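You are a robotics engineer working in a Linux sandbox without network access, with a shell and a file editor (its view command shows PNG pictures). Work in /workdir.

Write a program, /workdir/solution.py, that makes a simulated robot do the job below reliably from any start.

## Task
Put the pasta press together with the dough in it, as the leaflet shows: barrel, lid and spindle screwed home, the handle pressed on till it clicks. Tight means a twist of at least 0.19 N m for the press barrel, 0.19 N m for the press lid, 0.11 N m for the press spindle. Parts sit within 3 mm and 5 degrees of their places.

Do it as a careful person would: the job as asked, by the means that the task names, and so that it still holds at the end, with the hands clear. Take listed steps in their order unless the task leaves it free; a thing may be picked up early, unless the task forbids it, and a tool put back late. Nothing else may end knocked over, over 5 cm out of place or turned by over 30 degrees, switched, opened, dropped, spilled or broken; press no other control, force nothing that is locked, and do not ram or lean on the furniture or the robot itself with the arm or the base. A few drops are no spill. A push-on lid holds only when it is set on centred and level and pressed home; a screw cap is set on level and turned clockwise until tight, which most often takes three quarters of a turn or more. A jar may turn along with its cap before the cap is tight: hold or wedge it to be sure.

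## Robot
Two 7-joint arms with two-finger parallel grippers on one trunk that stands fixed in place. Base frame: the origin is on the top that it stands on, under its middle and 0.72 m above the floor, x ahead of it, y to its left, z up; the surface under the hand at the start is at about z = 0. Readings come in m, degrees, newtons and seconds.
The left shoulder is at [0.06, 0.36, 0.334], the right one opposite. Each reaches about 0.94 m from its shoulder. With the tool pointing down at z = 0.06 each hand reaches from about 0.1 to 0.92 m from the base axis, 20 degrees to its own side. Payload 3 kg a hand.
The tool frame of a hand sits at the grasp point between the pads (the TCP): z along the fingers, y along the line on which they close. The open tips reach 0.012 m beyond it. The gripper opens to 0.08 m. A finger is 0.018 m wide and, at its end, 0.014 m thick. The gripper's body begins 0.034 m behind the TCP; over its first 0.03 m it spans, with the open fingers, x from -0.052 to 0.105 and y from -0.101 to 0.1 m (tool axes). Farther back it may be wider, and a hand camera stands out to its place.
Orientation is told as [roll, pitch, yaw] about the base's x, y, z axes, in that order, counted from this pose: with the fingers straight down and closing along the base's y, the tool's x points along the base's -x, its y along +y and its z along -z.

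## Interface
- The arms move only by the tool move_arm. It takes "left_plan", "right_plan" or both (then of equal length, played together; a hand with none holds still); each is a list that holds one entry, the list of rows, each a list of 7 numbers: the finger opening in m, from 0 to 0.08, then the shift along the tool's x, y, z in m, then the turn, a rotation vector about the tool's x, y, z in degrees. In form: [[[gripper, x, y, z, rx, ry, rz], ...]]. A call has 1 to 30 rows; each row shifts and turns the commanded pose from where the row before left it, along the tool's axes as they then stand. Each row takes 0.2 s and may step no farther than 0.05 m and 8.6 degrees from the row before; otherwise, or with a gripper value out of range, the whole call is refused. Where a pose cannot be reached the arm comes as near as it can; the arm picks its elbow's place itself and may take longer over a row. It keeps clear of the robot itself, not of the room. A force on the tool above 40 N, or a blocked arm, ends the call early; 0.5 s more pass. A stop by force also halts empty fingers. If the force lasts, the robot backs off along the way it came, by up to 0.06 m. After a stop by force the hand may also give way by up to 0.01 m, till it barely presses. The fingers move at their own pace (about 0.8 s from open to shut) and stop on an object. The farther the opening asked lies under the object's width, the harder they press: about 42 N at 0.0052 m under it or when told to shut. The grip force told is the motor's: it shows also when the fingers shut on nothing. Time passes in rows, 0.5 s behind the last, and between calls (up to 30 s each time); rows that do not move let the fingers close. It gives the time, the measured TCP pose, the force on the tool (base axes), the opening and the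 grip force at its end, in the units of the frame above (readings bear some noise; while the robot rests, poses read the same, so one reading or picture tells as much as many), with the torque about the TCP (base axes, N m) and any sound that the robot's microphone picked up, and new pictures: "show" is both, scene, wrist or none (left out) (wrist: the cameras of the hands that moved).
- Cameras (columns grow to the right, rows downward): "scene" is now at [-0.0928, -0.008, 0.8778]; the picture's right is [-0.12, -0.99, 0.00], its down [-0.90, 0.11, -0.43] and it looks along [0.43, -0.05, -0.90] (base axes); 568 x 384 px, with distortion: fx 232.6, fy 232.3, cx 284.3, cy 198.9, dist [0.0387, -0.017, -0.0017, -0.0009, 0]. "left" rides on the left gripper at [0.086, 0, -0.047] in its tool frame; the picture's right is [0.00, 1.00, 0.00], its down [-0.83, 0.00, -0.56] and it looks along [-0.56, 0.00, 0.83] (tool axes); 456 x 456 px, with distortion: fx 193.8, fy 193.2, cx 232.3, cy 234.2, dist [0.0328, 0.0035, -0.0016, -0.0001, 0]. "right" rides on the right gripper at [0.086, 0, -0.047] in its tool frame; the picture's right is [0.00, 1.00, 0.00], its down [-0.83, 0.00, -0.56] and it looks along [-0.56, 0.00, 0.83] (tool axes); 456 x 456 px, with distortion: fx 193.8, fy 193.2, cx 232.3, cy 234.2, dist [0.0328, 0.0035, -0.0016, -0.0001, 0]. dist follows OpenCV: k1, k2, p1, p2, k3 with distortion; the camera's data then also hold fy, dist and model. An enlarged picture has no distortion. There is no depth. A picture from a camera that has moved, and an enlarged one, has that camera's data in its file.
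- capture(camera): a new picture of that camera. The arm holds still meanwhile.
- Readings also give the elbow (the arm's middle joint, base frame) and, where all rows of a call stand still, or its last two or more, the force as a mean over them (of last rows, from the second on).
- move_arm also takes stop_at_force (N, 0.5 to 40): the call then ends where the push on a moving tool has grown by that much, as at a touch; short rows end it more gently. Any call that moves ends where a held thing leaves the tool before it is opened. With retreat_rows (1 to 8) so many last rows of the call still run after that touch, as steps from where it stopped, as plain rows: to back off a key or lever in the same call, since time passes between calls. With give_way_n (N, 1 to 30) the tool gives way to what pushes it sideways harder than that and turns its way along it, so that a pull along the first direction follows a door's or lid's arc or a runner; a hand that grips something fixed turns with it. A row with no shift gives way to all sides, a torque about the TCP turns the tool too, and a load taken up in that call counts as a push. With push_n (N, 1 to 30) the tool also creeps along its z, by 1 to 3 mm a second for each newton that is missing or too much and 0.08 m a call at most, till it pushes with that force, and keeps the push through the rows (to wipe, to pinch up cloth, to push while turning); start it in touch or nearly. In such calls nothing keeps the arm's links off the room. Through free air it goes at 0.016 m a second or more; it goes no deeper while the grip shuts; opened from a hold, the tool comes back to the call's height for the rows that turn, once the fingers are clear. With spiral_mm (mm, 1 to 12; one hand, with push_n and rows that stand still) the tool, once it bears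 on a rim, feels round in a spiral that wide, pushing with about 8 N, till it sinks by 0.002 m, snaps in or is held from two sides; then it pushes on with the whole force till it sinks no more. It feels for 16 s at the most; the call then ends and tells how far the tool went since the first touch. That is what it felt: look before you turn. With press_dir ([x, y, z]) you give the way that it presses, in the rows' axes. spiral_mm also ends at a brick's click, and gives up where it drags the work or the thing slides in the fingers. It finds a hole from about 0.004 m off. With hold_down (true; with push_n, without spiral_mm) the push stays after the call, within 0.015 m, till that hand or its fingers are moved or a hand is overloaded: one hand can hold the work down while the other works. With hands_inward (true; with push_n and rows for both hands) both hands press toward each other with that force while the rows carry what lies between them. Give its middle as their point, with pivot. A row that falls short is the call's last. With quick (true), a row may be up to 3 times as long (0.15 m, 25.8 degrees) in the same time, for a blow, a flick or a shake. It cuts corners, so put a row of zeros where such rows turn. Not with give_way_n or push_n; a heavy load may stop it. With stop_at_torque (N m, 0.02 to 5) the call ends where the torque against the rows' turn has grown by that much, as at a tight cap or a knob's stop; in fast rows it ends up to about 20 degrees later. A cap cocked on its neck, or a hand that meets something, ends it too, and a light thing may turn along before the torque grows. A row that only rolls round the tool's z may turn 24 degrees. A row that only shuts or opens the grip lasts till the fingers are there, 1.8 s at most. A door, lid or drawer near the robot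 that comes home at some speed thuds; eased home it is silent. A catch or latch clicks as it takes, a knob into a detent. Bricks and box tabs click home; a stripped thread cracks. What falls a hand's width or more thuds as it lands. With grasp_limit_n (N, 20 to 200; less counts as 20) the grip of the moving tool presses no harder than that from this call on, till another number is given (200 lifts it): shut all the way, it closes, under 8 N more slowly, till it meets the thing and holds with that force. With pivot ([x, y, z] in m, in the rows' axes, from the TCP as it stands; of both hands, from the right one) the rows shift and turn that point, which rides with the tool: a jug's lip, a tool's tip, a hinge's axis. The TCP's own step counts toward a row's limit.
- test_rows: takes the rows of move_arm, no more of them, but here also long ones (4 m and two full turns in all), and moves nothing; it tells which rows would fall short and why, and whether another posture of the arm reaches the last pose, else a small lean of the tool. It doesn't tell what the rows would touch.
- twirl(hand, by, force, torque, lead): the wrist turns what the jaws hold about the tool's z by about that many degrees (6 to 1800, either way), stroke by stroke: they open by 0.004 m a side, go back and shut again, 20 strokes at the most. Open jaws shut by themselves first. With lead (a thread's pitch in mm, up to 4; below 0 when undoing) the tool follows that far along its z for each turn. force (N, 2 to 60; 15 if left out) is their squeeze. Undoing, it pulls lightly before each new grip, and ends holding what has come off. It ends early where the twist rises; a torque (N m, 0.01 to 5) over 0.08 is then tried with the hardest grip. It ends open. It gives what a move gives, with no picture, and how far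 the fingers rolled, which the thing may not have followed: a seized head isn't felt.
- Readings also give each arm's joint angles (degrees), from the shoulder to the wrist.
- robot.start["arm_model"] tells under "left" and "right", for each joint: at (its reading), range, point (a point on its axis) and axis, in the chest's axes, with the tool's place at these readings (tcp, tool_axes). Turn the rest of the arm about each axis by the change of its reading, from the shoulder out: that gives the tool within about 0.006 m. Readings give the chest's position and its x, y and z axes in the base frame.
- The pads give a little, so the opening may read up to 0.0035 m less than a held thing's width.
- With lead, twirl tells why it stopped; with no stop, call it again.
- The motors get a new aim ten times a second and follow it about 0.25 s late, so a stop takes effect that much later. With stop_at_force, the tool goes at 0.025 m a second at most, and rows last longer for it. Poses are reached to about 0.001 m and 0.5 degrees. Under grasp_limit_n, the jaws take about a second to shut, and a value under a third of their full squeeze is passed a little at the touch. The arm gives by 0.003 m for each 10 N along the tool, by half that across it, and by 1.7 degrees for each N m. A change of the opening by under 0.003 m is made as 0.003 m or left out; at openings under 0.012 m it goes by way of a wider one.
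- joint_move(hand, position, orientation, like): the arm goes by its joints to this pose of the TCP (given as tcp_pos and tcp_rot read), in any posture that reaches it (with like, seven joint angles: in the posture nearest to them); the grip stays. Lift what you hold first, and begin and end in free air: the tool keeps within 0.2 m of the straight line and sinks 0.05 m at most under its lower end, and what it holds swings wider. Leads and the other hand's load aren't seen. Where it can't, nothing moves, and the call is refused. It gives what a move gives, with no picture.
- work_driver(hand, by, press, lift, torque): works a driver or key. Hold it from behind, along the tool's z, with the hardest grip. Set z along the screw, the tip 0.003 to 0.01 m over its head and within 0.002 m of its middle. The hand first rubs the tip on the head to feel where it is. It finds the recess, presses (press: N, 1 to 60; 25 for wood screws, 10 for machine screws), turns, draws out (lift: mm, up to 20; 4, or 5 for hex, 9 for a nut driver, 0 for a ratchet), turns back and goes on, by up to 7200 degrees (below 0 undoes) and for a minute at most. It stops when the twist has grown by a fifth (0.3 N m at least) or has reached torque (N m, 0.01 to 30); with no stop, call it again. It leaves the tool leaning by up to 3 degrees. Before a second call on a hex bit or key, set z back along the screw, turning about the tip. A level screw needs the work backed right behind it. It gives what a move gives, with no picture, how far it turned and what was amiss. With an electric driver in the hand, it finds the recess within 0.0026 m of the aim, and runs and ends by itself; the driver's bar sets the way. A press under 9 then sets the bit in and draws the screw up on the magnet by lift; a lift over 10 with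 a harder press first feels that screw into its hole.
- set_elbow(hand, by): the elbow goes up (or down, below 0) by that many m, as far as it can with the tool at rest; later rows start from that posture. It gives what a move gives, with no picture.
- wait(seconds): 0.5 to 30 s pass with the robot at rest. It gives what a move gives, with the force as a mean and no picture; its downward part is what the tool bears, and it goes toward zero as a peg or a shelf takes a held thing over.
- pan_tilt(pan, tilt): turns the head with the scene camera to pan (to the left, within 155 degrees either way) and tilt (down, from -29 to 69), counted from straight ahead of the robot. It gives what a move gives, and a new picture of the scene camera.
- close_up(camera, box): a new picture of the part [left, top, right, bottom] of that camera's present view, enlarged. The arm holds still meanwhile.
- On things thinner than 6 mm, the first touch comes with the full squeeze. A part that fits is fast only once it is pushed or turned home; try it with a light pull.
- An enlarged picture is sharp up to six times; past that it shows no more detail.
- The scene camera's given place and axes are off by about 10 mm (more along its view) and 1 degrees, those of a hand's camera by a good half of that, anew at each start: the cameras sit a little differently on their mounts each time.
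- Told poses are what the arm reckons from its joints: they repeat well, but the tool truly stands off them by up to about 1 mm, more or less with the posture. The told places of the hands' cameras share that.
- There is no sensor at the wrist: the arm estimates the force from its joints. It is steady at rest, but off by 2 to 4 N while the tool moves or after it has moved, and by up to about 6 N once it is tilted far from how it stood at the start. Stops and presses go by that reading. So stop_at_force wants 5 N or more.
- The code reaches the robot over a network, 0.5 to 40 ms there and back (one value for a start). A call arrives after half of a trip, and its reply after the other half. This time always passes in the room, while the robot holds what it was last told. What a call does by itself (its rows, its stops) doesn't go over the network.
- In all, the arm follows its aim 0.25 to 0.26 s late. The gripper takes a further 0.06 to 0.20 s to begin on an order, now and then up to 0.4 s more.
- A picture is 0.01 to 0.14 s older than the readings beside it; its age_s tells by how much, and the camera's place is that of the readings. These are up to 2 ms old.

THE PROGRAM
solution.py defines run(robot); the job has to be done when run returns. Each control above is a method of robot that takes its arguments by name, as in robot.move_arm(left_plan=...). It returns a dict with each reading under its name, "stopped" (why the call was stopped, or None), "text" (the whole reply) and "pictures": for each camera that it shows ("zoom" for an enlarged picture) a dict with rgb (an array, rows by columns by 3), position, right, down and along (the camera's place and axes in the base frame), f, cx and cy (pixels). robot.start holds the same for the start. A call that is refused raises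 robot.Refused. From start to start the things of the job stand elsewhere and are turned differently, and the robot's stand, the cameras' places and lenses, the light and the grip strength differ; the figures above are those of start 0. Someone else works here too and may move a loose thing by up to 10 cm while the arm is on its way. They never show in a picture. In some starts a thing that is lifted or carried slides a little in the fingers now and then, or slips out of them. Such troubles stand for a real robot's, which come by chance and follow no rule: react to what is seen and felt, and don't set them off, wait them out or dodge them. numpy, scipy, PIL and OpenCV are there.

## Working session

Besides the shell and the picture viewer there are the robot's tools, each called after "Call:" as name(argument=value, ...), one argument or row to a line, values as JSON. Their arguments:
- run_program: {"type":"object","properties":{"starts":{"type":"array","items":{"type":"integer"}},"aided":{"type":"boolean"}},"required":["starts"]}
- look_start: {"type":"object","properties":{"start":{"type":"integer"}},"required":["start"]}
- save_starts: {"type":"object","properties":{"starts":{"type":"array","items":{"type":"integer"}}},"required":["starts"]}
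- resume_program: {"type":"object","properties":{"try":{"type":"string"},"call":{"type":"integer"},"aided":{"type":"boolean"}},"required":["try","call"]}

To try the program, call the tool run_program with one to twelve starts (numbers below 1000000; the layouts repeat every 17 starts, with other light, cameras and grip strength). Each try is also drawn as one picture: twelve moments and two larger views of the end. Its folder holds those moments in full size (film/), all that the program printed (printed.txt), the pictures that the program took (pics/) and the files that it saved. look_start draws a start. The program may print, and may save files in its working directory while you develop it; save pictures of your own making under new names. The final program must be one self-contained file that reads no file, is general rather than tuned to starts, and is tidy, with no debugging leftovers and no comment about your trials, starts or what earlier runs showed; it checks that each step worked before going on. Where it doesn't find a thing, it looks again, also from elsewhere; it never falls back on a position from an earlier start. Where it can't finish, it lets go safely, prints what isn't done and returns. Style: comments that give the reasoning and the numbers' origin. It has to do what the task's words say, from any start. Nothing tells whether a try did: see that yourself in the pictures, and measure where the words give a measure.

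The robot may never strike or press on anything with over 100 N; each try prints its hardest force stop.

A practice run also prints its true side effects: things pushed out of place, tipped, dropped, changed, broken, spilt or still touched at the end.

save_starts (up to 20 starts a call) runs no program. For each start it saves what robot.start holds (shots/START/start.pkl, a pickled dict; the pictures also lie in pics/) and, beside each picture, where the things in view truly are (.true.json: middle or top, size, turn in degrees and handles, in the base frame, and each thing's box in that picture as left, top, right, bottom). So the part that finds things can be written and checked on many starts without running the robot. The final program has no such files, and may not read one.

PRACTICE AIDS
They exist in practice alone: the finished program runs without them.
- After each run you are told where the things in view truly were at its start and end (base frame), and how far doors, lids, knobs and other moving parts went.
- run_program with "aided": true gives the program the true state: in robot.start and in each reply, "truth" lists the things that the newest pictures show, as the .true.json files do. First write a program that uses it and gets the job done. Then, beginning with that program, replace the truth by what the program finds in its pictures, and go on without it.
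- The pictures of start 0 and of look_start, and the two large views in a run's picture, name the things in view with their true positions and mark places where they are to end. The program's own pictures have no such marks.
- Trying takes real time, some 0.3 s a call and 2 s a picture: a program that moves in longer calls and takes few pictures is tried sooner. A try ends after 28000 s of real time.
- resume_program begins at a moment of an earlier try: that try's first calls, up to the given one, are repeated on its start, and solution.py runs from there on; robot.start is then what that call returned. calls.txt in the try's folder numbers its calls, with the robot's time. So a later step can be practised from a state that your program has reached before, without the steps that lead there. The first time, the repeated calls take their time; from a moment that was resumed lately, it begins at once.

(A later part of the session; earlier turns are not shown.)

```bash
cd /workdir/dev; cat src/60_arm.py src/72_parts.py src/76_holds.py
```

```text
# ---------------------------------------------------------------------- arms

class Trouble(Exception):
    """A step did not go as it should. The job takes it up again from a fresh look."""


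class Hopeless(Exception):
    """Trying again would not help."""


class Refusal(Trouble):
    """The robot did not take a call."""


class Lost(Trouble):
    """A thing has to be looked for again, first near a spot."""

    def __init__(self, part, spot, why):
        super().__init__(why)
        self.part, self.spot = part, spot


class Link:
    """The line to the robot; it keeps the newest readings, and counts the clicks heard."""

    def __init__(self, robot):
        self.robot, self.reading, self.clicks = robot, robot.start, 0

    def call(self, control, **arguments):
        try:
            reply = getattr(self.robot, control)(**arguments)
        except self.robot.Refused as refusal:
            raise Refusal(f"{control} was refused: {refusal}") from refusal
        if "left_tcp_pos" in reply:
            self.reading = reply
            self.clicks += bool(re.search("heard.*(snap|click)", reply["text"]))
        return reply


class Arm:
    SHORTEST_LEG, LONGEST_LEG = 12, 70  # degrees of any joint in one joint move

    def __init__(self, link, side):
        self.link, self.side = link, side
        self.asked = min(self.opening, WIDE)  # every row repeats the opening that was last asked for
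        self.held = None

    def call(self, control, **arguments):
        """Tells why the call was stopped, if it was. The robot also tells of a loss where a soft
        thing merely gives, so it is the grip that says whether the part is still there."""
        stopped = self.link.call(control, **arguments)["stopped"]
        if self.held and not self.gripping:
            part, self.held = self.held.part, None
            raise Lost(part, self.tool[:3, 3], f"the {part.name} has slipped out of the fingers")
        return None if stopped and "left the tool" in stopped else stopped

    def read(self, name):
        return np.array(self.link.reading[f"{self.side}_{name}"])

    tool = property(lambda self: told_tool(self.link.reading, self.side))
    joints = property(lambda self: self.read("joint angles"))
    opening = property(lambda self: float(self.read("gripper_width")))
    squeeze = property(lambda self: float(self.read("gripper_force")))
    gripping = property(lambda self: self.squeeze > 0.8 and self.opening > 3 * MM)
    force = property(lambda self: self.read("ft_force"))

    def play(self, steps, **options):
        """Rows from (shift, turn) steps in tool axes. Tells why the call was stopped, if it was."""
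        rows = [[float(self.asked), *map(float, step)] for step in steps]
        for i in range(0, len(rows), 30):
            stopped = self.call("move_arm", **{self.side + "_plan": [rows[i:i + 30]]}, **options)
            if stopped:
                return stopped
        return None

    def slide(self, goal, pace=0.01, **options):
        """A straight move at pace m a row; at 0.01, a bump stays well under 100 N."""
        distance, angle = gap(self.tool, goal)
        way = between(self.tool, goal, int(max(distance / pace, angle / 6)) + 2)
        steps = inverse(way[:-1]) @ way[1:]
        return self.play(np.c_[steps[:, :3, 3], Rotation.from_matrix(steps[:, :3, :3]).as_rotvec(degrees=True)],
                         **options)

    def settle(self, goal, within=0.5 * MM, pace=0.01):
        """A straight move through free air; the arm stops up to 1 mm short, so the rest is added."""
        for _ in range(4):
            distance, angle = gap(self.tool, goal)
            if distance < within and angle < within / MM:
                return
            stopped = self.slide(goal, pace)
            if stopped:
                raise Trouble(f"the {self.side} arm was stopped: {stopped}")
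        if gap(self.tool, goal)[0] > within + 2 * MM:
            raise Trouble(f"the {self.side} arm falls short")

    def jaws(self, opening, **options):
        self.asked = float(np.clip(opening, 0, WIDE))
        self.play(np.zeros((2, 6)), **options)

    def swing(self, way):
        """Go through the postures by joint moves. False where the robot refuses to."""
        return all(self.leg(a, b) for a, b in zip([self.joints, *way], way))

    def leg(self, start, end):
        """One joint move. A long one is halved so that it keeps to the way that was checked,
        and so is a refused one: with a load, the robot takes a wrist through its dead point
        only in short steps."""
        span = np.abs(end - start).max()
        if span <= self.LONGEST_LEG:
            tool = tool_poses(self.side, end)[0]
            angles = Rotation.from_matrix(tool[:3, :3] @ TOOL_DOWN).as_euler("xyz", degrees=True)
            try:
                stopped = self.call("joint_move", hand=self.side, position=tool[:3, 3].tolist(),
                                    orientation=angles.tolist(), like=end.tolist())
            except Refusal:
                if span < self.SHORTEST_LEG:
                    return False
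            else:
                if stopped:
                    raise Trouble(f"the {self.side} arm was stopped: {stopped}")
                left = np.abs(self.joints - end).max()
                return self.leg(self.joints, end) if 10 < left < span - 1 and self.link.reading["stopped"] else True
        return self.leg(start, (start + end) / 2) and self.leg((start + end) / 2, end)


# ------------------------------------------------------- the press's parts
# Sizes in mm, measured in close-ups. Each part's z is its axis as it goes into the press,
# counted from its foot.

class Part:
    """A rigid thing: its solids by colour, and the ways in which it can rest on a level top,
    as (tilt about its y, roll about its x, the turn after which it looks the same again)."""

    def __init__(self, name, rests, **coats):
        self.name = name
        self.coats = {colour: Shape(*solids) for colour, solids in coats.items()}
        self.shape = Shape(*itertools.chain(*coats.values()))
        self.cloud = self.shape.cloud()
        self.rests = []
        for tilt, roll, period in rests:
            rest = pose(rotation=turn(Y, tilt) @ turn(X, roll)) @ pose(-self.shape.middle)
            self.rests.append((shifted(rest, -apply(rest, self.cloud)[:, 2].min() * Z), np.arange(0, period or 1, 10)))


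def standing_at(x, profile):
    return Lathe(profile, pose(x * MM * X))


UPRIGHT, UPSIDE_DOWN, LYING = (0, 0, 0), (180, 0, 0), (90, 0, 360)
RING = Lathe([(15.85, 100), (22.56, 100), (22.56, 110), (20.4, 110), (19.33, 108.9), (19.33, 102.1), (15.85, 102.1)])
STAND = Part("stand", [(0, 0, 180)], brass=[RING],
             green=[Block((-85, -70, 0), (85, 70, 12), 1.2), Block((-70, -33, 90), (70, 33, 100), 1)],
             steel=[standing_at(x, profile) for x in (-56, 56) for profile in (
                 [(0, 12), (6, 12), (6, 90), (0, 90)], [(0, 100), (7.5, 100), (7.5, 105), (4, 109), (0, 109)])])
SOCKET = Part("brass ring", [UPRIGHT], brass=[RING])
HOLDER = Part("holder", [(0, 0, 90)], wood=[Block((-29.6, -29.6, 0), (29.6, 29.6, 36), 0.4),
                                            Lathe([(6.5, 35.9), (6.6, 35.9), (6.6, 36), (6.5, 36)])])
DIE = Part("die", [UPRIGHT, (90, 0, 180)],
           bronze=[Lathe([(0, 0), (17.85, 0), (18.95, 1.1), (18.95, 14.9), (17.85, 16), (0, 16)])])
BARREL = Part("barrel", [(92.6, 0, 360), UPRIGHT, UPSIDE_DOWN],
              brass=[Lathe([(23.3, 0), (26.2, 0), (27, 0.8), (27, 13.5), (23.4, 16.2), (23.4, 83), (22.8, 95),
                            (20.5, 95), (20.5, 11), (23.3, 11)])])
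ROLL = [(0, 0), (16, 0), (17.4, 1.4), (17.4, 48.6), (16, 50), (0, 50)]
DOUGH = Part("dough", [UPRIGHT, (90, 0, 180)], dough=[Lathe(ROLL)])
PISTON = Part("piston", [UPRIGHT, LYING, UPSIDE_DOWN, (128, 0, 360)],
              blue=[Lathe([(0, 0), (18.1, 0), (19.1, 1), (19.1, 11.1), (18.1, 12.1), (7.9, 12.1), (7.9, 25.1),
                           (7, 26), (0, 26)])])
LID = Part("lid", [UPRIGHT, UPSIDE_DOWN, LYING, (132, 0, 360)],
           brass=[Lathe([(23.5, 0), (26.7, 0), (27.7, 1), (27.7, 17.1), (26.7, 18.1), (13, 18.1), (13, 33.2),
                         (12, 34.2), (7.8, 34.2), (6.5, 32.9), (6.5, 12), (23.5, 12)])])
# The square on the spindle's head may stand at any angle; here it is taken as round.
SPINDLE = Part("spindle", [(84, 0, 360)],
               thread=[Lathe([(0, 0), (4.5, 0), (5.5, 1), (5.5, 69.4), (12.85, 69.4), (12.85, 81.6), (5, 81.6),
                              (5, 93.3), (0, 93.3)])])
SQUARE = Part("square", [(0, 0, 90)],
              steel=[Lathe([(0, 69.4), (12.85, 69.4), (12.85, 81.6), (0, 81.6)]), Block((-4.5, -4.5, 81), (4.5, 4.5, 93.5), 0.15)])
HANDLE = Part("handle", [(0, roll, 180) for roll in (0, 90, 180, 270)],
              steel=[Block((-12.9, -10.9, 0), (12.9, 10.9, 18.8), 0.3)],
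              wood=[Lathe([(0, 12.9), (5.9, 12.9), (8.7, 30), (8.7, 67), (6.9, 68.8), (0, 68.8)],
                          pose(0.0095 * Z, turn(Y, end))) for end in (-90, 90)])
HOLE = Shape(Wire([[turn(Z, a) @ (4.8, y, 0) for y in (-4, 4)] for a in range(0, 360, 90)]))


@functools.cache
def squeezed(opening):
    """In the jaws the dough flattens along its whole length, to 0.6 mm more than they read."""
    return Part("dough", [UPRIGHT], dough=[Lathe(ROLL, np.diag([1, min((opening + 0.6 * MM) / 0.0348, 1), 1, 1]))])


# ------------------------------------------------- ways to hold each part

class Hold(NamedTuple):
    grasp: np.ndarray  # the tool's pose in the part's frame
    width: float
    cost: float = 0.0  # set against the merit of the postures that it allows


class Held(NamedTuple):
    part: Part
    hold: Hold


def across(width, *rows):
    """Holds across a round part, from rows of (height on its axis, tilt from its top, how far the
    TCP stays short of the axis, cost), in mm and degrees. A tilted hold comes in two: with the
    camera toward the part's foot, where it sees best what that meets, and away from it."""
    return [Hold(pose(height * MM * Z, turn(Y, sign * tilt) @ TOOL_DOWN) @ pose(-short * MM * Z), width * MM,
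                 cost + 0.4 * (sign > 0))
            for height, tilt, short, cost in rows for sign in ((-1, 1) if tilt % 180 else (-1,))]


def along_handle(width, x, tilts, cost):
    """Holds across the handle at x mm from its middle, from all four sides."""
    return [Hold(pose((x * MM, 0, 0.0095), turn(X, roll) @ turn(Y, tilt) @ TOOL_DOWN) @ pose(-0.0045 * Z),
                 (width[roll % 180 // 90]) * MM, cost + abs(tilt) / 100)
            for roll in (0, 90, 180, 270) for tilt in tilts]


# The pads span -5 to 12 mm along the tool and the palm begins at -34: the heights keep the tips
# off the table and the part off the palm.
HOLDS = {
    DIE: across(37.9, (17.5, 0, 0, 0), (12, 25, 4, 0.2), (11, 45, 6, 0.4), (11, 65, 5, 0.5), (8, 90, 3, 0.5)),
    BARREL: across(46.8, (82, 0, 0, 0), (79, 35, 2, 0.1), (78, 45, 2, 0.05), (75, 55, 3, 0), (71, 65, 4, 0.1),
                   (62, 78, 4, 0.3), (45, 90, 3, 0.6)) + across(54, (10, 180, 0, 0.3), (7, 135, 3, 0.5)),
    DOUGH: across(34.8, (46, 0, 0, 0), (42, 25, 3, 0.1), (38, 45, 3, 0.1), (37, 60, 3, 0.3), (34, 75, 3, 0.4),
                  (25, 90, 3, 0.4)),
    PISTON: across(15.8, (26, 0, 0, 0), (24, 25, 4.5, 0.3), (23.5, 45, 7, 0.5), (21, 90, 0, 0.5))
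    + across(38.2, (14.5, 0, 0, 0.3), (10, 25, 6, 0.4), (9, 45, 8, 0.4), (6, 90, 4, 0.5), (3, 135, 6, 0.5), (0, 180, 0, 0.3)),
    LID: across(55.4, (16, 0, 0, 0), (12, 25, 4, 0.3), (11, 45, 6, 0.5), (9, 90, 3, 0.5), (7, 135, 6, 0.5), (5, 180, 0, 0.3))
    + across(26, (32, 0, 0, 0.4)),
    SPINDLE: across(25.7, (78, 0, 0, 0), (75.5, 40, 5, 0.1), (75.5, 52, 4.5, 0), (75.5, 65, 4, 0.05), (75.5, 78, 4, 0.1))
    + across(12, (35, 90, 5.5, 0.5), (25, 125, 8, 0.6)),
    HANDLE: along_handle((21.8, 18.8), 0, (0, -20, 20), 0) + along_handle((17.4, 17.4), 55, (0, 35), 0.5)
    + along_handle((17.4, 17.4), -55, (0, -35), 0.5),
}
CLEARANCE = 0.016  # the jaws open this much wider than what they take or let go


def ends(part, at):
    """The die and the dough are the same either way up."""
    return [at, at @ pose(2 * part.shape.middle, turn(X, 180))][:1 + (part in (DIE, DOUGH))]


def alike(part, at, step=15):
    """The poses that are the same as this one, as far as holding the part goes. For a round
    part that lies, these have y level or nearly so: the jaws close along it."""
    if part is HANDLE:
        return [at, at @ pose(rotation=turn(Z, 180))]
    found = []
    for end in ends(part, at):
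        axis = end[:3, 2]
        if abs(axis[2]) > 0.9:
            sides = turn(Z, np.arange(0, 360, step)) @ Y
        else:
            sides = turn(axis, np.add.outer((0, 180), (0, 15, -15, 30, -30)).ravel()) @ np.cross(Z, axis)
        for x in unit(np.cross(sides, axis)):
            found.append(pose(end[:3, 3], np.array([x, np.cross(axis, x), axis]).T))
    return found


def lowest_finger(tool, opening):
    """The height of the fingers' lowest point; the tips' corners stand out of their balls."""
    tips = grid((-0.009, 0.009), np.array([-1, 1]) * (opening / 2 + 0.014), [TIP])
    balls = np.vstack([hand_balls(opening)[len(PALM_BALLS):], np.c_[tips, np.zeros(4)]])
    return (apply(tool, balls[:, :3])[..., 2] - balls[:, 3]).min(-1)


def off_table(tools, opening):
    """Raised until the tips clear the table by more than the 1 mm that a tool may stand off its told place."""
    return shifted(tools, np.maximum(1.5 * MM - lowest_finger(tools, opening), 0)[..., None] * Z)


def backed(tool, by):
    return tool @ pose(-by * Z)


class Seat(NamedTuple):
    """Where a part is put, upright, on the axis of its base (the stand, the holder or a spot
    on the table). Heights are those of the part's foot."""
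    mouth: float  # where it begins to enter
    rest: float  # where it rests when let go
    home: float  # where it ends, screwed or pressed
    guide: Optional[Part] = None  # what it is aimed by
    inside: float = 0.0  # how deep it has to be in a bore that the fingers cannot enter
    lead: float = 0.0  # mm a turn
    twist: float = 0.0  # N m that count as tight
    doubt: float = 0.003  # how far off a picture may tell its height there

    @property
    def turns(self):
        return (self.rest - self.home) / (self.lead * MM)


# In the leaflet's order.
SEATS = {
    DIE: Seat(0.110, 0.1021, 0.1021, SOCKET, inside=0.002),
    BARREL: Seat(0.118, 0.106, 0.100, SOCKET, lead=2, twist=0.19),
    DOUGH: Seat(0.195, 0.118, 0.118, BARREL, inside=0.015, doubt=0.006),
    PISTON: Seat(0.195, 0.168, 0.168, BARREL, inside=0.008),
    LID: Seat(0.195, 0.189, 0.183, BARREL, lead=2, twist=0.19),
    SPINDLE: Seat(0.217, 0.212, 0.194, LID, lead=4, twist=0.11, doubt=0.007),
    HANDLE: Seat(0.2875, 0.277, 0.276, SQUARE),
}
OWNER = {SOCKET: STAND, SQUARE: SPINDLE}  # guides that are only a piece of a thing
IN_HOLDER = Seat(0.036, 0.005, 0.005, HOLDER, inside=0.02)
ON_SPOT = Seat(0.0, 0.0, 0.0)


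def release_height(seat, hold):
    """How low the part's foot is brought before it is let go, or None where the hold does not allow it."""
    if not seat.inside:
        return seat.rest
    depth = min(lowest_finger(hold.grasp, hold.width) - 1.5 * MM, seat.mouth - seat.rest, 0.032)
    return seat.mouth - depth if depth >= seat.inside else None


def serves(part, hold):
    """Can the part go into the press in this hold? The spindle has to be turned and the handle
    pressed without letting go, so these are held from straight above."""
    tilt, aside = angle_between(hold.grasp[:3, 2], -Z), np.hypot(*hold.grasp[:2, 3])
    if part is SPINDLE:
        return tilt < 3 and aside < 2 * MM
    if part is HANDLE:
        return tilt < 25 and aside < 8 * MM
    return tilt < 85 and release_height(SEATS[part], hold) is not None
```

```bash
cd /workdir/dev; cat src/80_scene.py src/82_moving.py src/84_looking.py
```

```text
# ------------------------------------------------------ what is known of the table

class Scene:
    """Where the things were last seen, and the relief of everything else."""

    MAP_CELL, MAP_CORNER, MAP_SIZE = 5 * MM, np.array([-0.2, -1.1]), (220, 440)

    def __init__(self):
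        self.loose = {}  # the stand, the holder and the parts that are not in the press: their poses
        self.fitted = {}  # the parts in the press: the heights of their feet
        self.hole = None  # which way the hole in the handle faces, once that has been looked at
        self.reliefs = {}  # by vantage
        self.cells = self.MAP_CORNER + (grid(*map(np.arange, self.MAP_SIZE)) + 0.5) * self.MAP_CELL
        self.seen = np.zeros(len(self.cells), bool)
        self.rough = np.zeros((0, 3))

    def on_axis(self, height):
        return shifted(self.loose[STAND], height * Z)

    def things(self, *but):
        press = {part: self.on_axis(height) for part, height in self.fitted.items() if STAND in self.loose}
        return [(part, at) for part, at in {**self.loose, **press}.items() if part not in but]

    def shapes(self, *but):
        return [(part.shape, at) for part, at in self.things(*but)]

    def points(self, *but):
        return np.vstack([self.rough] + [apply(at, part.cloud) for part, at in self.things(*but)])

    def crowded(self, part, at, things):
        """Would the part reach well into one of the things?"""
        body = apply(at, part.cloud[::7])
        return any(thing.shape.holds(apply(inverse(place), body)).mean() > 0.12
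                   or np.linalg.norm(apply(place, thing.shape.middle) - apply(at, part.shape.middle)) < 0.01
                   for thing, place in things)

    def add_relief(self, vantage, views, robot):
        """Keep what stands out over the table's noise (7 mm), but not the robot (balls) and the
        known things: those have exact shapes, and some will move."""
        points = relief(views)
        points = points[(points[:, 2] > 7 * MM) & (np.abs(points[:, 1] - vantage[1]) < 0.34)]
        points = points[ball_gaps(points[:, None], np.zeros(1), robot[:, :3], robot[:, 3]) > 0.03]
        self.reliefs[vantage] = points
        self.seen |= in_sight(views[-1], np.c_[self.cells, np.zeros(len(self.cells))])
        known = np.vstack([[[-1, 0, 0]]] + [apply(at, part.cloud) for part, at in self.things()])
        solid, plan = cKDTree(known), cKDTree(known[:, :2])
        heights = np.zeros(self.MAP_SIZE)
        for key, points in self.reliefs.items():
            # Highlights on metal seem to lie at any depth, so all over a thing's plan view goes, too.
            points = points[(solid.query(points, distance_upper_bound=0.03)[0] > 0.02)
                            & (plan.query(points[:, :2], distance_upper_bound=0.03)[0] > 0.008)]
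            self.reliefs[key] = points
            cells = ((points[:, :2] - self.MAP_CORNER) / self.MAP_CELL).astype(int)
            inside = ((cells >= 0) & (cells < self.MAP_SIZE)).all(1)
            np.maximum.at(heights, tuple(cells[inside].T), points[inside, 2])
        # The arm's shadow moves between the pictures and shows as low thin lines, and a chance match
        # as a speck. So a low thing has to be 2 cm broad, and a higher one cover six cells.
        heights = ndimage.grey_closing(heights, 3)
        patches = ndimage.label(heights > 0.018, np.ones((3, 3)))[0]
        real = (patches > 0) & (np.bincount(patches.ravel())[patches] >= 6)
        heights = np.where(real, heights, ndimage.grey_opening(heights, 4)) - 3 * MM
        # Ahead of the robot, ground that no picture has shown counts as built up.
        heights.flat[~self.seen & (self.cells[:, 0] > 0.45)] = CEILING
        tops, feet = heights.ravel(), ndimage.minimum_filter(heights, 3).ravel()
        self.rough = np.vstack([np.c_[self.cells, tops - down][tops - down > np.maximum(feet - MM, 0)]
                                for down in np.arange(0, CEILING, 8 * MM)])

    def spots(self, part, count=5):
        """Bare places for setting the part down: near the stand, apart from each other."""
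        spots = grid(np.arange(0.15, 0.56, 0.02), np.arange(-0.7, 0.71, 0.02), [0])
        room = cKDTree(self.points(part)[:, :2]).query(spots[:, :2])[0] - part.shape.bounds[1, 0]
        for shoulder in SHOULDER.values():
            room[np.linalg.norm(spots[:, :2] - shoulder[:2], axis=1) < 0.2] = 0
        merit = 4 * np.minimum(room, 0.06) - np.linalg.norm(spots - self.loose[STAND][:3, 3], axis=1)
        found = []
        for i in np.argsort(-merit):
            if room[i] > 0.022 and len(found) < count and all(np.linalg.norm(spots[i] - s) > 0.09 for s in found):
                found.append(spots[i])
        return [pose(spot) for spot in found]
# --------------------------------------------------------- moving the two arms

# The idle arm waits folded, with its hand high and out to its own side.
PARKED = np.array([-50.0, -35, 0, 130, 0, 75, -45])
NO_LOAD = np.zeros((0, 4))


def load_balls(held):
    if not held:
        return NO_LOAD
    points = apply(inverse(held.hold.grasp), held.part.shape.cloud(0.012))
    return np.c_[points, np.full(len(points), 0.006)]


class Move(NamedTuple):
    merit: float
    choice: int  # which of the strokes offered
    stroke: np.ndarray
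    joints: np.ndarray


class Mover:
    """Plans for one arm at a time, with the other one parked."""

    def __init__(self, link, scene):
        self.scene = scene
        self.arms = [Arm(link, side) for side in SHOULDER]
        self.active = None  # the arm that set out last
        self.floor = CEILING  # until the table has been surveyed, the arms keep above all that may be on it
        # After a failure, chance is added to the merits so that something else is tried.
        self.restless, self.chance = 0.0, np.random.default_rng(0)

    @property
    def carrier(self):
        return next((arm for arm in self.arms if arm.held), None)

    def partner(self, arm):
        return self.arms[arm is self.arms[0]]

    def space(self, arm, but=(), beside=None, load=NO_LOAD):
        """The arm's room beside the other arm's balls, by default those of its parked posture."""
        beside = robot_balls(self.partner(arm).side, PARKED) if beside is None else beside
        return Space(arm.side, self.scene.points(*but), beside + [0, 0, 0, SELF_MARGIN], load, self.floor)

    def moves(self, space, strokes, opening, costs=0.0, **options):
        """The strokes that the arm can make, the best first."""
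        strokes = np.array(strokes)
        if not len(strokes):
            return []
        arm = self.arms[space.side == "right"]
        merits, joints = space.rate(strokes, opening, arm.joints, **options)
        merits = merits - costs - self.restless * self.chance.random(len(strokes))
        merits[lowest_finger(strokes.reshape(-1, 4, 4), opening).reshape(len(strokes), -1).min(1) < -1.2 * MM] = -np.inf
        return [Move(merits[i], i, strokes[i], joints[i]) for i in np.argsort(-merits) if np.isfinite(merits[i])]

    def either(self, moves_of):
        """The arm with the better moves, and those; the one that is out already saves time."""
        options = [(arm, moves_of(arm)) for arm in self.arms]
        return max(options, key=lambda o: o[1][0].merit + 0.7 * (o[0] is self.active) if o[1] else -np.inf)

    def reach(self, arm, joints):
        """Take the arm to a posture by a way that is clear; False where there is none."""
        partner = self.partner(arm)
        beside = np.vstack([robot_balls(partner.side, partner.joints), placed(partner.tool, load_balls(partner.held))])
        way = self.space(arm, beside=beside, load=load_balls(arm.held)).path(arm.joints, joints, arm.opening)
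        return bool(way) and arm.swing(way)

    def park(self, arm):
        if gap(arm.tool, tool_poses(arm.side, PARKED)[0])[0] > 0.02 and not self.reach(arm, PARKED):
            raise Trouble(f"the {arm.side} arm has no way to its side")

    def begin(self, arm, moves, alone=True):
        """Bring the hand to the start of the first of the moves to which there is a way."""
        if alone:
            self.park(self.partner(arm))
        self.active = arm
        for move in moves[:4]:
            if self.reach(arm, move.joints):
                arm.settle(move.stroke[0], 1.5 * MM)
                return move
        raise Trouble(f"the {arm.side} arm finds no way")
# -------------------------------------------------------------------- looking

# From 0.48 m up a hand camera sees 0.65 m of the table's depth past its fingers. The first four
# vantages cover what the arms reach; the others see behind things and farther out.
VANTAGE_HEIGHT = 0.48
VANTAGES = [(0.32, 0.2), (0.32, -0.2), (0.32, 0.6), (0.32, -0.6)]
MORE_VANTAGES = [(0.5, 0.0), (0.2, 0.0), (0.5, 0.4), (0.5, -0.4), (0.2, 0.75), (0.2, -0.75)]
STEREO = 0.055 * np.array([X, Y, -X, -Y, 0 * X])
# Worths: a thing in plain view has 0.55 to 0.8, a chance likeness under 0.45, mostly far under.
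SURE, LIKELY, FAINT = 0.55, 0.36, 0.25
HOLE_SHOWS = 0.48  # the handle's hole has about 0.7, a plain face up to 0.3
ON_AXIS = freedom_of([(X, 3 * MM), (Y, 3 * MM), (Z, 0.7 * MM)], [(Z, 8)])


def corners(part, at):
    return apply(at, part.cloud[::5])


class Looker:
    def __init__(self, mover):
        self.mover, self.scene = mover, mover.scene
        self.eyes = {arm: Eye(arm) for arm in mover.arms}
        self.misled = []  # (part, spot) where a close look did not find what was expected

    def calibrate(self, arm):
        """With the hand above all that may be on the table; where the fingers do not stand out
        against what lies below them, again from a little aside."""
        start = shifted(arm.tool, max(CEILING + 0.07 - arm.tool[2, 3], 0) * Z)
        for aside in 0.06 * np.array([0 * X, -X, X, Y, -Y]):
            arm.settle(shifted(start, aside), 5 * MM)
            if self.eyes[arm].calibrate():
                return
        raise Trouble(f"the {arm.side} camera cannot make out its fingers")

    def survey(self, wanted, near=None):
        """Look down on the table until the wanted things are found: from all usual vantages, or,
        given a spot, from the nearest first. After troubles, the vantages are varied."""
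        vantages = VANTAGES + MORE_VANTAGES
        if near is not None:
            vantages.sort(key=lambda v: np.hypot(*(v - near[:2])) + 0.25 * (v in MORE_VANTAGES))
        worths, vary = {}, min(self.mover.restless / 8, 0.07)
        for part in wanted:
            self.scene.loose.pop(part, None)
        for count, vantage in enumerate(vantages, 1):
            self.look_down(vantage, self.mover.chance.uniform(-vary, vary, 2), wanted, worths)
            enough = SURE if count < len(VANTAGES) else LIKELY + 0.05
            if (near is not None or count >= len(VANTAGES)) and all(worths.get(p, 0) > enough for p in wanted):
                break

    def look_down(self, vantage, aside, wanted, worths):
        mover, scene = self.mover, self.scene
        arm = mover.arms[vantage[1] < 0]
        eye = self.eyes[arm]
        yaws = np.array([0, 20, -20, 180, 45, -45, 90, -90])
        # Leaning the hand back by 20 degrees puts the clear part of the picture straight down.
        tools = pose([*(vantage + aside), VANTAGE_HEIGHT], turn(Z, yaws) @ TOOL_DOWN @ turn(Y, 20)) @ pose(-eye.mount[:3, 3])
        moves = mover.moves(mover.space(arm), [pose(STEREO) @ tool for tool in tools], WIDE,
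                            0.5 * np.abs(np.sin(np.radians(yaws))))
        if not moves:
            return
        stroke, views = mover.begin(arm, moves).stroke, []
        if arm.asked < WIDE and not arm.held:
            arm.jaws(WIDE)
        for tool in stroke:
            arm.settle(tool, 5 * MM, 0.025)
            views.append(eye.snap())
        if eye.cast is None:
            eye.cast = colour_cast(views[-1])
            for view in views:
                view.cast = eye.cast
        for part in wanted:
            self.pick_out(eye, views, part, vantage, worths)
        robot = np.vstack([robot_balls(a.side, a.joints) for a in mover.arms] + [TRUNK_BALLS])
        scene.add_relief(vantage, views, robot)

    def pick_out(self, eye, views, part, vantage, worths):
        """Try a part's likely places in enlarged pictures, and note the best."""
        scene = self.scene
        if worths.get(part, 0) > 0.68:
            return
        others = scene.shapes(part)
        fits = search(views, part, vantage, 0.36, others)
        if STAND in scene.loose and part in SEATS and np.hypot(*(scene.loose[STAND][:2, 3] - vantage)) < 0.4:
            for floor in {0.1, *(h + p.shape.bounds[1, 2] for p, h in scene.fitted.items() if p in (BARREL, LID))}:
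                fits += search(views, part, scene.loose[STAND][:2, 3], 0.07 if floor == 0.1 else 0.02, others, floor)
        tried = []
        for value, at in sorted(fits, key=lambda f: -f[0]):
            spot = apply(at, part.shape.middle)
            if value < FAINT or len(tried) == 6 or worths.get(part, 0) > value + 0.25:
                break
            if any(np.linalg.norm(spot - s) < 0.025 for s in tried) or scene.crowded(part, at, scene.things(part)):
                continue
            tried.append(spot)
            value, at = self.study(eye, part, at, views)
            value -= 0.12 * sum(p is part and np.linalg.norm(spot - s) < 0.015 for p, s in self.misled)
            if value > worths.get(part, LIKELY):
                worths[part], scene.loose[part] = value, at

    def study(self, eye, part, at, wide=()):
        """A close-up of a loose thing that is known roughly; every way of resting is tried anew."""
        view, others = eye.close_up(corners(part, at), 0.02), self.scene.shapes(part)
        floor = max(apply(at, part.cloud)[:, 2].min() - 0.005, 0)
        value, at = matched([view], part, [at], 0.012, others)
        fit = max([(value + 0.01, at)] + search([view], part, apply(at, part.shape.middle), 0.015, others, floor),
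                  key=lambda f: f[0])
        return grounded([*wide, view], part, fit, others)

    def locate(self, arm, part, again=False):
        """Where a loose thing is, seen from near by."""
        eye, at, others = self.eyes[arm], self.scene.loose[part], self.scene.shapes(part)
        if again:
            view = eye.close_up(corners(part, at), 0.008)
            value, at = grounded([view], part, matched([view], part, [at], 0.004, others), others)
        else:
            value, at = self.study(eye, part, at)
        if value < FAINT + 0.05 * (not again):
            spot = apply(self.scene.loose[part], part.shape.middle)
            self.misled.append((part, spot))
            raise Lost(part, spot, f"the {part.name} is not where it was")
        if part is HANDLE:
            at = facing(at, self.scene.hole)
        self.scene.loose[part] = at
        return at

    def in_hand(self, arm):
        """Measure how the part sits in the fingers. Between the pads it can only slide and swivel."""
        part, hold = arm.held
        tool = arm.tool
        at, (x, y, z) = tool @ inverse(hold.grasp), tool[:3, :3].T
        view = self.eyes[arm].close_up(corners(part, at), 0.012)
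        view.own = view.own[:1]
        freedom = freedom_of([(x, 2 * MM), (z, 2 * MM), (y, 0.3 * MM)], [(y, 3), (x, 0.7), (z, 0.7)])
        model = squeezed(round(arm.opening, 4)) if part is DOUGH else part
        value, found = matched([view], model, [at], 0.003, self.scene.shapes(), freedom)
        if value < SURE:
            swivels = [tool @ pose(rotation=turn(Y, a)) @ inverse(hold.grasp) for a in range(-60, 61, 6)]
            wider = matched([view], model, swivels, 0.012, self.scene.shapes(), freedom, 4)
            value, found = max((value, found), (wider[0] - 0.05, wider[1]), key=lambda f: f[0])
        if value < FAINT / 2:  # the grip tells that it is there
            raise Trouble(f"cannot make out the {part.name} in the hand")
        arm.held = Held(part, hold._replace(grasp=inverse(found) @ tool))

    def aim(self, arm, seat, base, least=0.0):
        """The base's pose as this arm's camera sees it; that takes out the arm's own error, too.
        It stays as it is where less than the least share of the guide's edges is in sight."""
        scene, guide, eye = self.scene, seat.guide, self.eyes[arm]
        owner = OWNER.get(guide, guide)
        lift = pose(scene.fitted.get(owner, 0) * Z)
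        at, others = pose(base[:3, 3] * [1, 1, 0], base[:3, :3]) @ lift, scene.shapes(owner)
        whole = eye.view(eye.lens)
        edges = apply(at, guide.shape.edges(apply(inverse(at), whole.eye), 2 * MM)[0])
        if in_sight(whole, edges, others).mean() < least:
            return base
        view = eye.close_up(edges, 0.01)
        starts = [at @ pose(rotation=turn(Z, a)) for a in (range(0, 90, 6) if guide is SQUARE else [0])]
        value, at = matched([view], guide, starts, 0.005, others, ON_AXIS, 4)
        if value < FAINT:
            raise Lost(HOLDER if guide is HOLDER else STAND, base[:3, 3], f"the {guide.name} is not where it was")
        return at @ inverse(lift)

    def overlook(self, tools):
        """Bring a hand to the best of the poses, by preference the one that is out already."""
        mover = self.mover
        arm, moves = mover.either(lambda arm: mover.moves(mover.space(arm), np.array(tools)[:, None], WIDE))
        mover.begin(arm, moves)
        return arm

    def in_press(self, part, arm=None):
        """Look at the part on the press's axis, from where the arm is if one is named. Gives the
        part's pose, or None unless it sits there straight."""
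        scene, seat = self.scene, SEATS[part]
        if not arm:
            top = scene.on_axis(max(seat.rest + part.shape.bounds[1, 2], seat.mouth))
            # The dough lies deep in the barrel, so the camera has to be nearly over it.
            lean = TOOL_DOWN @ turn(Y, 22 * (part is DOUGH))
            tools = backed(top @ pose(rotation=turn(Z, np.arange(0, 360, 30)) @ lean), 0.07)
            arm = self.mover.active
            if not any(distance < 0.04 and angle < 18 for distance, angle in (gap(t, arm.tool) for t in tools)):
                arm = self.overlook(tools)
        starts = [scene.on_axis(height) for height in {seat.rest, seat.home}]
        view = self.eyes[arm].close_up(corners(part, starts[0]), 0.012)
        if part is HANDLE:
            starts = [starts[0] @ pose(rotation=turn(Z, a)) for a in range(0, 180, 5)]
        freedom = freedom_of([(X, 2 * MM), (Y, 2 * MM), (Z, 3 * MM)], [(X, 2), (Y, 2), (Z, 5)])
        value, at = matched([view], part, starts, 0.004, scene.shapes(part), freedom)
        astray = np.hypot(*(at[:2, 3] - scene.loose[STAND][:2, 3]))
        sits = (value > FAINT and astray < 4 * MM and angle_between(at[:3, 2], Z) < 5
                and seat.home - seat.doubt < at[2, 3] < seat.rest + seat.doubt)
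        return at if sits else None

    def find_hole(self):
        """The handle's outline does not tell on which of its four faces it lies. It is looked at
        from both sides; where no face shows the hole, that is underneath."""
        scene = self.scene
        at, signs = scene.loose[HANDLE], [(HOLE_SHOWS, -Z)]
        for side in (1, -1):
            spot, toward = apply(at, HANDLE.shape.middle), side * unit(np.cross(Z, at[:3, 0]))
            headings = np.degrees(np.arctan2(toward[1], toward[0])) + np.array([0, 20, -20])
            # Between the open fingers, the camera sees a thing 0.12 m ahead and as far below.
            tools = [pose(spot, turn(Z, heading)) @ pose((-0.12, 0, 0.12) * np.array(far), TOOL_DOWN @ turn(Y, lean))
                     @ pose(-self.eyes[self.mover.active].mount[:3, 3])
                     for heading in headings for far in (1, 1.6) for lean in (0, -20)]
            with contextlib.suppress(Trouble):
                view = self.eyes[self.overlook(tools)].close_up(corners(HANDLE, at), 0.01)
                at = matched([view], HANDLE, rolls(at), 0.006, scene.shapes(HANDLE), keep=4)[1]
                signs += [(hole_sign(view, roll), -roll[:3, 2]) for roll in rolls(at)]
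        scene.hole = max(signs, key=lambda sign: sign[0])[1]
        scene.loose[HANDLE] = facing(scene.loose[HANDLE], scene.hole)
```

```bash
cd /workdir/dev; cat src/86_routes.py src/88_handling.py
```

```text
# ------------------------------------------ choosing how a part gets to the press

STAND_OFF, HOVER, LIFT = 0.07, 0.025, 0.04  # before a grasp, over a seat, after a grasp
DETOUR = 2.0  # the merit that it costs to let go of a part on the way
MEETINGS = grid((0.3, 0.42), (-0.2, 0, 0.2), (0.2, 0.34))  # places where both hands can reach in sideways


class Route(NamedTuple):
    """The next thing that an arm does with a part, with the merit of all that has to follow."""
    merit: float = -np.inf
    arm: Optional[Arm] = None
    hold: Optional[Hold] = None
    moves: tuple = ()
    seat: Optional[Seat] = None  # in putting: the seat, and the pose of what bears it
    base: Optional[np.ndarray] = None
    taker: Optional["Route"] = None  # in handing over: what the other arm does


def best(routes):
    return max(routes, key=lambda route: route.merit, default=Route())


def jaw_room(hold):
    return min(hold.width + CLEARANCE, WIDE)


class Router:
    """Weighs the ways of one part, for the table as it now is. Where no hold does for both taking
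    it and fitting it, it is stood upright on the way and taken again, or passed to the other hand."""

    def __init__(self, mover, part):
        self.mover, self.scene, self.part = mover, mover.scene, part
        self.spaces = {arm: mover.space(arm, (part,)) for arm in mover.arms}
        self.fittings = {}

    def take(self, arm, hold, at):
        tools = np.array(alike(self.part, at)) @ hold.grasp
        tools = tools[(tools[:, 2, 2] < -0.15) & (lowest_finger(tools, jaw_room(hold)) > -2.5 * MM)]
        tools = off_table(tools, jaw_room(hold))
        strokes = np.stack([backed(tools, STAND_OFF), backed(tools, STAND_OFF / 3), tools, shifted(tools, LIFT * Z)], 1)
        moves = self.mover.moves(self.spaces[arm], strokes, jaw_room(hold), hold.cost + np.abs(tools[:, 2, 1]))
        return Route(moves[0].merit, arm, hold, moves) if moves else Route()

    def put(self, arm, hold, seat, base, attitude=np.eye(4)):
        """Each stroke passes the pose for looking at the seat, the one over it, the one in it and the retreat."""
        height = release_height(seat, hold)
        if height is None or (attitude @ hold.grasp)[2, 2] > 0.05:
            return Route()
        tools = base @ pose(rotation=turn(Z, np.arange(0, 360, 15))) @ attitude @ hold.grasp
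        over, down = shifted(tools, (seat.mouth + HOVER) * Z), shifted(tools, height * Z)
        # The part itself may hide the seat below it, so that is first looked at from one side.
        aside = self.part in (HANDLE, BARREL) or hold.grasp[2, 0] > 0.2
        look = backed(over, 0.03) @ pose(0.035 * Y * aside)
        # The fingers come within 2 mm of a bore's rim by design, so that is no obstacle.
        space = self.mover.space(arm, (self.part, seat.guide)) if seat.inside else self.spaces[arm]
        moves = self.mover.moves(space, np.stack([look, over, down, backed(down, 0.04)], 1), jaw_room(hold),
                                 spin=(-50, 50) if seat.guide is SQUARE or seat.guide is LID else (0, 0),
                                 least=-MM if seat.guide is SOCKET else MM)
        return Route(moves[0].merit, arm, hold, moves, seat, base) if moves else Route()

    def fit(self, arm, hold):
        key = arm, hold.grasp.tobytes()
        if key not in self.fittings:
            self.fittings[key] = (self.put(arm, hold, SEATS[self.part], self.scene.loose[STAND])
                                  if serves(self.part, hold) else Route())
        return self.fittings[key]

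    def fetch(self, at, onward):
        """The best grasp of the part at a pose, given the merit of going on from each hold."""
        found = Route()
        for route in sorted(self.takes(at, onward == self.fit), key=lambda route: -route.merit)[:8]:
            if route.merit - 0.2 > found.merit:  # going on costs at least that
                found = best([found, route._replace(merit=route.merit + onward(route.arm, route.hold).merit)])
        return found

    def takes(self, at, serving):
        return [self.take(arm, hold, at) for hold in HOLDS[self.part] for arm in self.mover.arms
                if not serving or self.fit(arm, hold).moves]

    def spots(self):
        return self.scene.spots(self.part)

    def stations(self):
        """Where the part can stand and then go straight to the press: (merit, seat, base)."""
        if self.part is SPINDLE:
            places = [(IN_HOLDER, self.scene.loose[HOLDER])] if HOLDER in self.scene.loose else []
        else:
            places = [(ON_SPOT, spot) for spot in self.spots]
        return [(self.fetch(shifted(base, seat.rest * Z), self.fit).merit, seat, base) for seat, base in places]

    def stand_up(self, arm, hold):
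        found = Route()
        for merit, seat, base in sorted(self.stations, key=lambda s: -s[0]):
            if merit - DETOUR - 0.25 > found.merit:
                route = self.put(arm, hold, seat, base)
                found = best([found, route._replace(merit=route.merit + merit - DETOUR)])
        return found

    def lay_down(self, arm, hold):
        """Any way of getting the part safely out of the hand."""
        attitudes = [rest @ pose(rotation=turn(Z, half)) for rest, _ in self.part.rests[:3] for half in (0, 180)]
        attitude = min(attitudes, key=lambda a: (a @ hold.grasp)[2, 2])  # the hand most nearly from above
        route = best(self.put(arm, hold, ON_SPOT, spot, attitude) for spot in self.spots)
        return route._replace(merit=route.merit - 6 * DETOUR)

    def hand_over(self, arm, hold):
        """Of the holds in which the other hand gets on, the best that leaves room between the hands."""
        taker, giver, offers = self.mover.partner(arm), hand_balls(jaw_room(hold)), []
        giver = np.vstack([placed(backed(hold.grasp, by), giver) for by in (0, 0.02)])
        for take in HOLDS[self.part]:
            if angle_between(take.grasp[:3, 2], -Z) > 50:
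                continue
            hand, grasps = hand_balls(jaw_room(take)), np.array(alike(self.part, np.eye(4), 30)) @ take.grasp
            rooms = np.min([ball_gaps(apply(backed(grasps, by), hand[:, :3]), hand[:, 3], giver[:, :3], giver[:, 3])
                            for by in (0, 0.02)], 0)
            if rooms.max() > 3 * MM:
                onward = self.fit(taker, take).merit
                onward = onward if np.isfinite(onward) else self.stand_up(taker, take).merit
                offers += [(onward - take.cost - shortfall(room, 0.015), take, grasp)
                           for room, grasp in zip(rooms, grasps) if room > max(rooms.max() - 2 * MM, 3 * MM)]
        offers = sorted((offer for offer in offers if np.isfinite(offer[0])), key=lambda offer: -offer[0])
        return best(self.meet(arm, hold, take, grasp, merit - 1.5 * DETOUR) for merit, take, grasp in offers[:2])

    def meet(self, arm, hold, take, grasp, merit):
        """A pose of the part in the air at which each hand comes from its own side."""
        mover, taker = self.mover, self.mover.partner(arm)
        crosswise = aligning(unit(hold.grasp[:3, 2] - grasp[:3, 2]), -np.sign(SHOULDER[arm.side][1]) * Y)
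        frames = pose(MEETINGS[:, None], turn(Y, np.arange(0, 360, 30)) @ crosswise).reshape(-1, 4, 4)
        frames = frames @ pose(-self.part.shape.middle)
        giving = np.stack([frames @ hold.grasp, backed(frames @ hold.grasp, 0.06)], 1)
        taking = np.stack([backed(frames @ grasp, STAND_OFF), frames @ grasp], 1)
        apart = {move.choice: move.merit for move in mover.moves(self.spaces[taker], taking, jaw_room(take))}
        gives = [move for move in mover.moves(self.spaces[arm], giving, jaw_room(hold)) if move.choice in apart]
        for give in sorted(gives, key=lambda move: -move.merit - apart[move.choice])[:6]:
            space = mover.space(taker, (self.part,), link_balls(arm.side, give.joints))
            for move in mover.moves(space, taking[[give.choice]], jaw_room(take)):
                return Route(merit + give.merit + move.merit, arm, hold, [give], taker=Route(0, taker, take, [move]))
        return Route()

    def choose(self, weigh):
        """The ways on, from the plainest; a longer one is weighed only where it may be better."""
        route = Route()
        for onward, enough in ((self.fit, 1.75), (self.stand_up, 4), (self.hand_over, 6), (self.lay_down, 0)):
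            route = best([route, weigh(onward)])
            if route.merit > -enough * DETOUR:
                break
        return route

    def first(self):
        """How to take the part from where it lies."""
        return self.choose(lambda onward: self.fetch(self.scene.loose[self.part], onward))

    def next(self, arm, fresh):
        """Where to go with the part in hand; it has to be taken anew unless its hold is fresh."""
        hold = arm.held.hold
        return self.choose(lambda onward: onward(arm, hold) if fresh or onward != self.fit else Route())


# ------------------------------------------------------------- handling a part

TOUCH = 6  # N; the force reading is off by up to 4 N in motion
WIDTH_GIVE = 3.5 * MM  # the pads give, so the opening reads up to this much under the width
# The dough gives 1 mm for each newton and keeps a dent from about 7 N on; 2 N hold its 60 g.
DOUGH_SQUEEZE = 3 * MM


class Handler:
    def __init__(self, looker):
        self.looker, self.mover, self.scene = looker, looker.mover, looker.scene

    def feel(self, arm, goal, pace=2 * MM, force=TOUCH):
        """A slow straight move that ends at a touch. Noise can end it, too: only a stop that
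        comes again at the same place is a touch. True if the goal was reached."""
        for _ in range(8):
            before = arm.tool
            arm.slide(goal, pace, stop_at_force=force)
            if not arm.link.reading["stopped"]:
                return True
            if gap(before, arm.tool)[0] < MM:
                break
        return False

    def take(self, part, route):
        """Go to the part, look again from near by and from nearer, grip it and lift it."""
        arm, hold, scene = route.arm, route.hold, self.scene
        arm.jaws(jaw_room(hold))
        planned = self.mover.begin(arm, route.moves).stroke[2]

        def grasp_at(at):
            frame = min(alike(part, at), key=lambda frame: gap(frame @ hold.grasp, planned)[1])
            return frame, frame @ hold.grasp

        frame, tool = grasp_at(self.looker.locate(arm, part))
        if gap(tool, planned)[0] > 0.008 or gap(tool, planned)[1] > 8:
            return  # the way in was not checked for this place, so it is planned anew
        arm.settle(backed(tool, 0.03), MM)
        frame, tool = grasp_at(self.looker.locate(arm, part, again=True))
        tool = off_table(tool, arm.asked)
        if not self.feel(arm, tool, 4 * MM, 10):
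            arm.slide(backed(arm.tool, 0.04))
            raise Trouble(f"the fingers met something on the way to the {part.name}")
        arm.settle(tool)
        self.grip(arm, part, hold._replace(grasp=inverse(frame) @ arm.tool))
        # Out of the holder, the spindle has to rise by the depth of the hole first.
        upright = scene.loose.pop(part)[2, 2] > 0.9
        arm.settle(shifted(tool, (LIFT + IN_HOLDER.mouth * (part is SPINDLE and upright)) * Z), 3 * MM)
        self.looker.in_hand(arm)

    def grip(self, arm, part, hold):
        """Rigid parts get the full grip. The jaws stop up to 1 mm off the opening asked, so on
        the dough they begin on the safe side, and are shut anew where that holds too lightly."""
        for squeeze in DOUGH_SQUEEZE + np.array([0, 0.5, 1]) * MM:
            opening = 0
            if part is DOUGH:
                arm.jaws(hold.width + 4 * MM)  # from near by they meet it slowly
                opening = hold.width - squeeze
            arm.jaws(opening)
            arm.play(np.zeros((3, 6)))
            if part is not DOUGH or arm.squeeze > 2.3:
                break
        least = opening - 3 * MM if part is DOUGH else hold.width - WIDTH_GIVE - MM
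        if not (arm.gripping and least < arm.opening < hold.width + 2 * MM):
            self.let_go(arm, hold)
            raise Trouble(f"the fingers missed the {part.name}")
        arm.held = Held(part, hold)

    def hand_over(self, route):
        giver, taker, part = route.arm, route.taker.arm, route.arm.held.part
        self.mover.begin(giver, route.moves)
        self.looker.in_hand(giver)
        taker.jaws(jaw_room(route.taker.hold))
        planned = self.mover.begin(taker, route.taker.moves, alone=False).stroke[1]
        # The part may have slid on the way; the grasp goes with it.
        tool = giver.tool @ inverse(giver.held.hold.grasp) @ route.hold.grasp @ inverse(route.moves[0].stroke[0]) @ planned
        if gap(tool, planned)[0] > 0.006 or gap(tool, planned)[1] > 8:
            raise Trouble(f"the {part.name} has slid in the fingers")
        taker.settle(backed(tool, 0.04), MM)
        if not self.feel(taker, tool, 3 * MM, 8):
            taker.slide(backed(tool, STAND_OFF))
            raise Trouble(f"the fingers met something on the way to the {part.name}")
        self.grip(taker, part, route.taker.hold)
        self.let_go(giver)
        self.looker.in_hand(taker)

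    def put(self, route):
        """Carry the part over its seat, line it up by sight and lower it by touch."""
        arm, seat, looker = route.arm, route.seat, self.looker
        part, base = arm.held.part, route.base
        stroke = self.mover.begin(arm, route.moves).stroke
        # The part's pose on the base, at height 0.
        frame = shifted(stroke[1] @ inverse(route.hold.grasp), -(seat.mouth + HOVER) * Z - base[:3, 3])

        def tool_at(height):
            return shifted(frame, base[:3, 3] + height * Z) @ arm.held.hold.grasp

        for step, clear in enumerate((HOVER, 5 * MM, 5 * MM, 5 * MM, 5 * MM)):
            looker.in_hand(arm)
            if seat is SEATS[part] and not serves(part, arm.held.hold) or release_height(seat, arm.held.hold) is None:
                raise Trouble(f"the {part.name} has slid in the fingers")
            if seat.guide:
                base = looker.aim(arm, seat, base, 0.45 * (step > 0))
            if seat.guide is SQUARE:
                frame = min(pose(rotation=base[:3, :3] @ turn(Z, np.arange(0, 360, 90))), key=lambda f: gap(f, frame)[1])
            goal = tool_at(seat.mouth + clear)
            if gap(goal, arm.tool)[0] < 0.8 * MM and gap(goal, arm.tool)[1] < 1:
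                break
            arm.settle(goal, 0.3 * MM)
        arm.link.clicks = 0
        self.lower(arm, tool_at(release_height(seat, arm.held.hold)), feels_end=not seat.inside)
        if seat is SEATS[part]:
            self.scene.loose[STAND] = pose(base[:3, 3] * [1, 1, 0], route.base[:3, :3])
            self.scene.fitted[part] = seat.rest
        else:
            self.scene.loose[part] = shifted(frame, base[:3, 3] * [1, 1, 0] + seat.rest * Z)
            self.scene.hole = -frame[:3, 2] if part is HANDLE else None
        if not (seat is SEATS[part] and part in (SPINDLE, HANDLE)):
            self.let_go(arm)

    def lower(self, arm, goal, feels_end):
        """Down to the goal. A part that lands on a rim instead is helped to find the opening."""
        def short():
            return arm.tool[2, 3] - goal[2, 3] > 2.2 * MM

        self.feel(arm, shifted(goal, -3 * MM * feels_end * Z))
        if short() and arm.held.part is not DOUGH:
            arm.play(np.zeros((3, 6)), push_n=8, spiral_mm=3, press_dir=(-arm.tool[2, :3]).tolist())
            self.feel(arm, shifted(arm.tool, (goal[2, 3] - arm.tool[2, 3]) * Z))
        if short():
            raise Trouble(f"the {arm.held.part.name} does not go in")

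    def let_go(self, arm, hold=None):
        hold, arm.held = hold or arm.held.hold, None
        arm.jaws(jaw_room(hold))
        arm.settle(backed(arm.tool, 0.05), 3 * MM)

    def screw(self, part):
        """Turn a part that rests on its thread clockwise, until the twist that is asked for has
        stopped the wrist twice running. That is well over what counts as tight, as the wrist's
        reading is off by about 0.1 N m. Gives the turns made, or None if it does not get tight."""
        seat, hold = SEATS[part], HOLDS[part][0]
        arm = self.mover.carrier or self.straddle(part, hold)
        arm.held, stops, turns = None, 0, 0.0  # it is the thread that holds it from now on
        for _ in range(8):
            stopped = arm.call("twirl", hand=arm.side, by=60 if stops else 1800, force=25, lead=seat.lead,
                               torque=seat.twist + 0.22)
            turns += abs(arm.link.reading["fingers rolled"]) / 360
            stops = stops + 1 if stopped and "torque asked" in stopped else 0
            if stops == 2 or not stops and turns > seat.turns + 2:
                break
        self.let_go(arm, hold)
        return turns if stops == 2 else None

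    def unscrew(self, part):
        """Take off a part that has not run down its thread."""
        seat, hold = SEATS[part], HOLDS[part][0]
        arm = self.straddle(part, hold)
        for _ in range(4):
            arm.call("twirl", hand=arm.side, by=-1800, force=25, lead=-seat.lead, torque=1.0)
            if arm.gripping:
                self.grip(arm, part, hold)
                del self.scene.fitted[part]
                return
        self.let_go(arm, hold)

    def straddle(self, part, hold):
        """Bring an open hand round the part in the press, on its axis."""
        mover, scene = self.mover, self.scene
        tools = [frame @ hold.grasp for frame in alike(part, scene.on_axis(scene.fitted[part]), 30)]
        strokes = [[backed(tool, 0.05), tool] for tool in tools]
        arm, moves = mover.either(lambda arm: mover.moves(mover.space(arm, (part,)), strokes, WIDE, spin=(-70, 70)))
        arm.jaws(jaw_room(hold))
        tool = mover.begin(arm, moves).stroke[1]
        at = self.looker.in_press(part, arm)
        if at is None:
            raise Lost(part, tool[:3, 3], f"the {part.name} does not sit straight")
        scene.fitted[part] = at[2, 3]
        tool = pose(at[:3, 3] + hold.grasp[:3, 3], tool[:3, :3])
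        if not self.feel(arm, tool, 5 * MM, 10):
            raise Trouble(f"the fingers met something on the way to the {part.name}")
        arm.settle(tool)
        return arm

    def press(self, arm):
        """Press the handle on until it clicks, which takes 5 to 25 N."""
        for force in (10, 16, 22, 28, 34):
            if not arm.link.clicks:
                arm.slide(shifted(arm.tool, -0.014 * Z), MM, stop_at_force=force)
        if not arm.link.clicks:
            del self.scene.fitted[HANDLE]
            raise Trouble("it does not click")
        self.let_go(arm)
```

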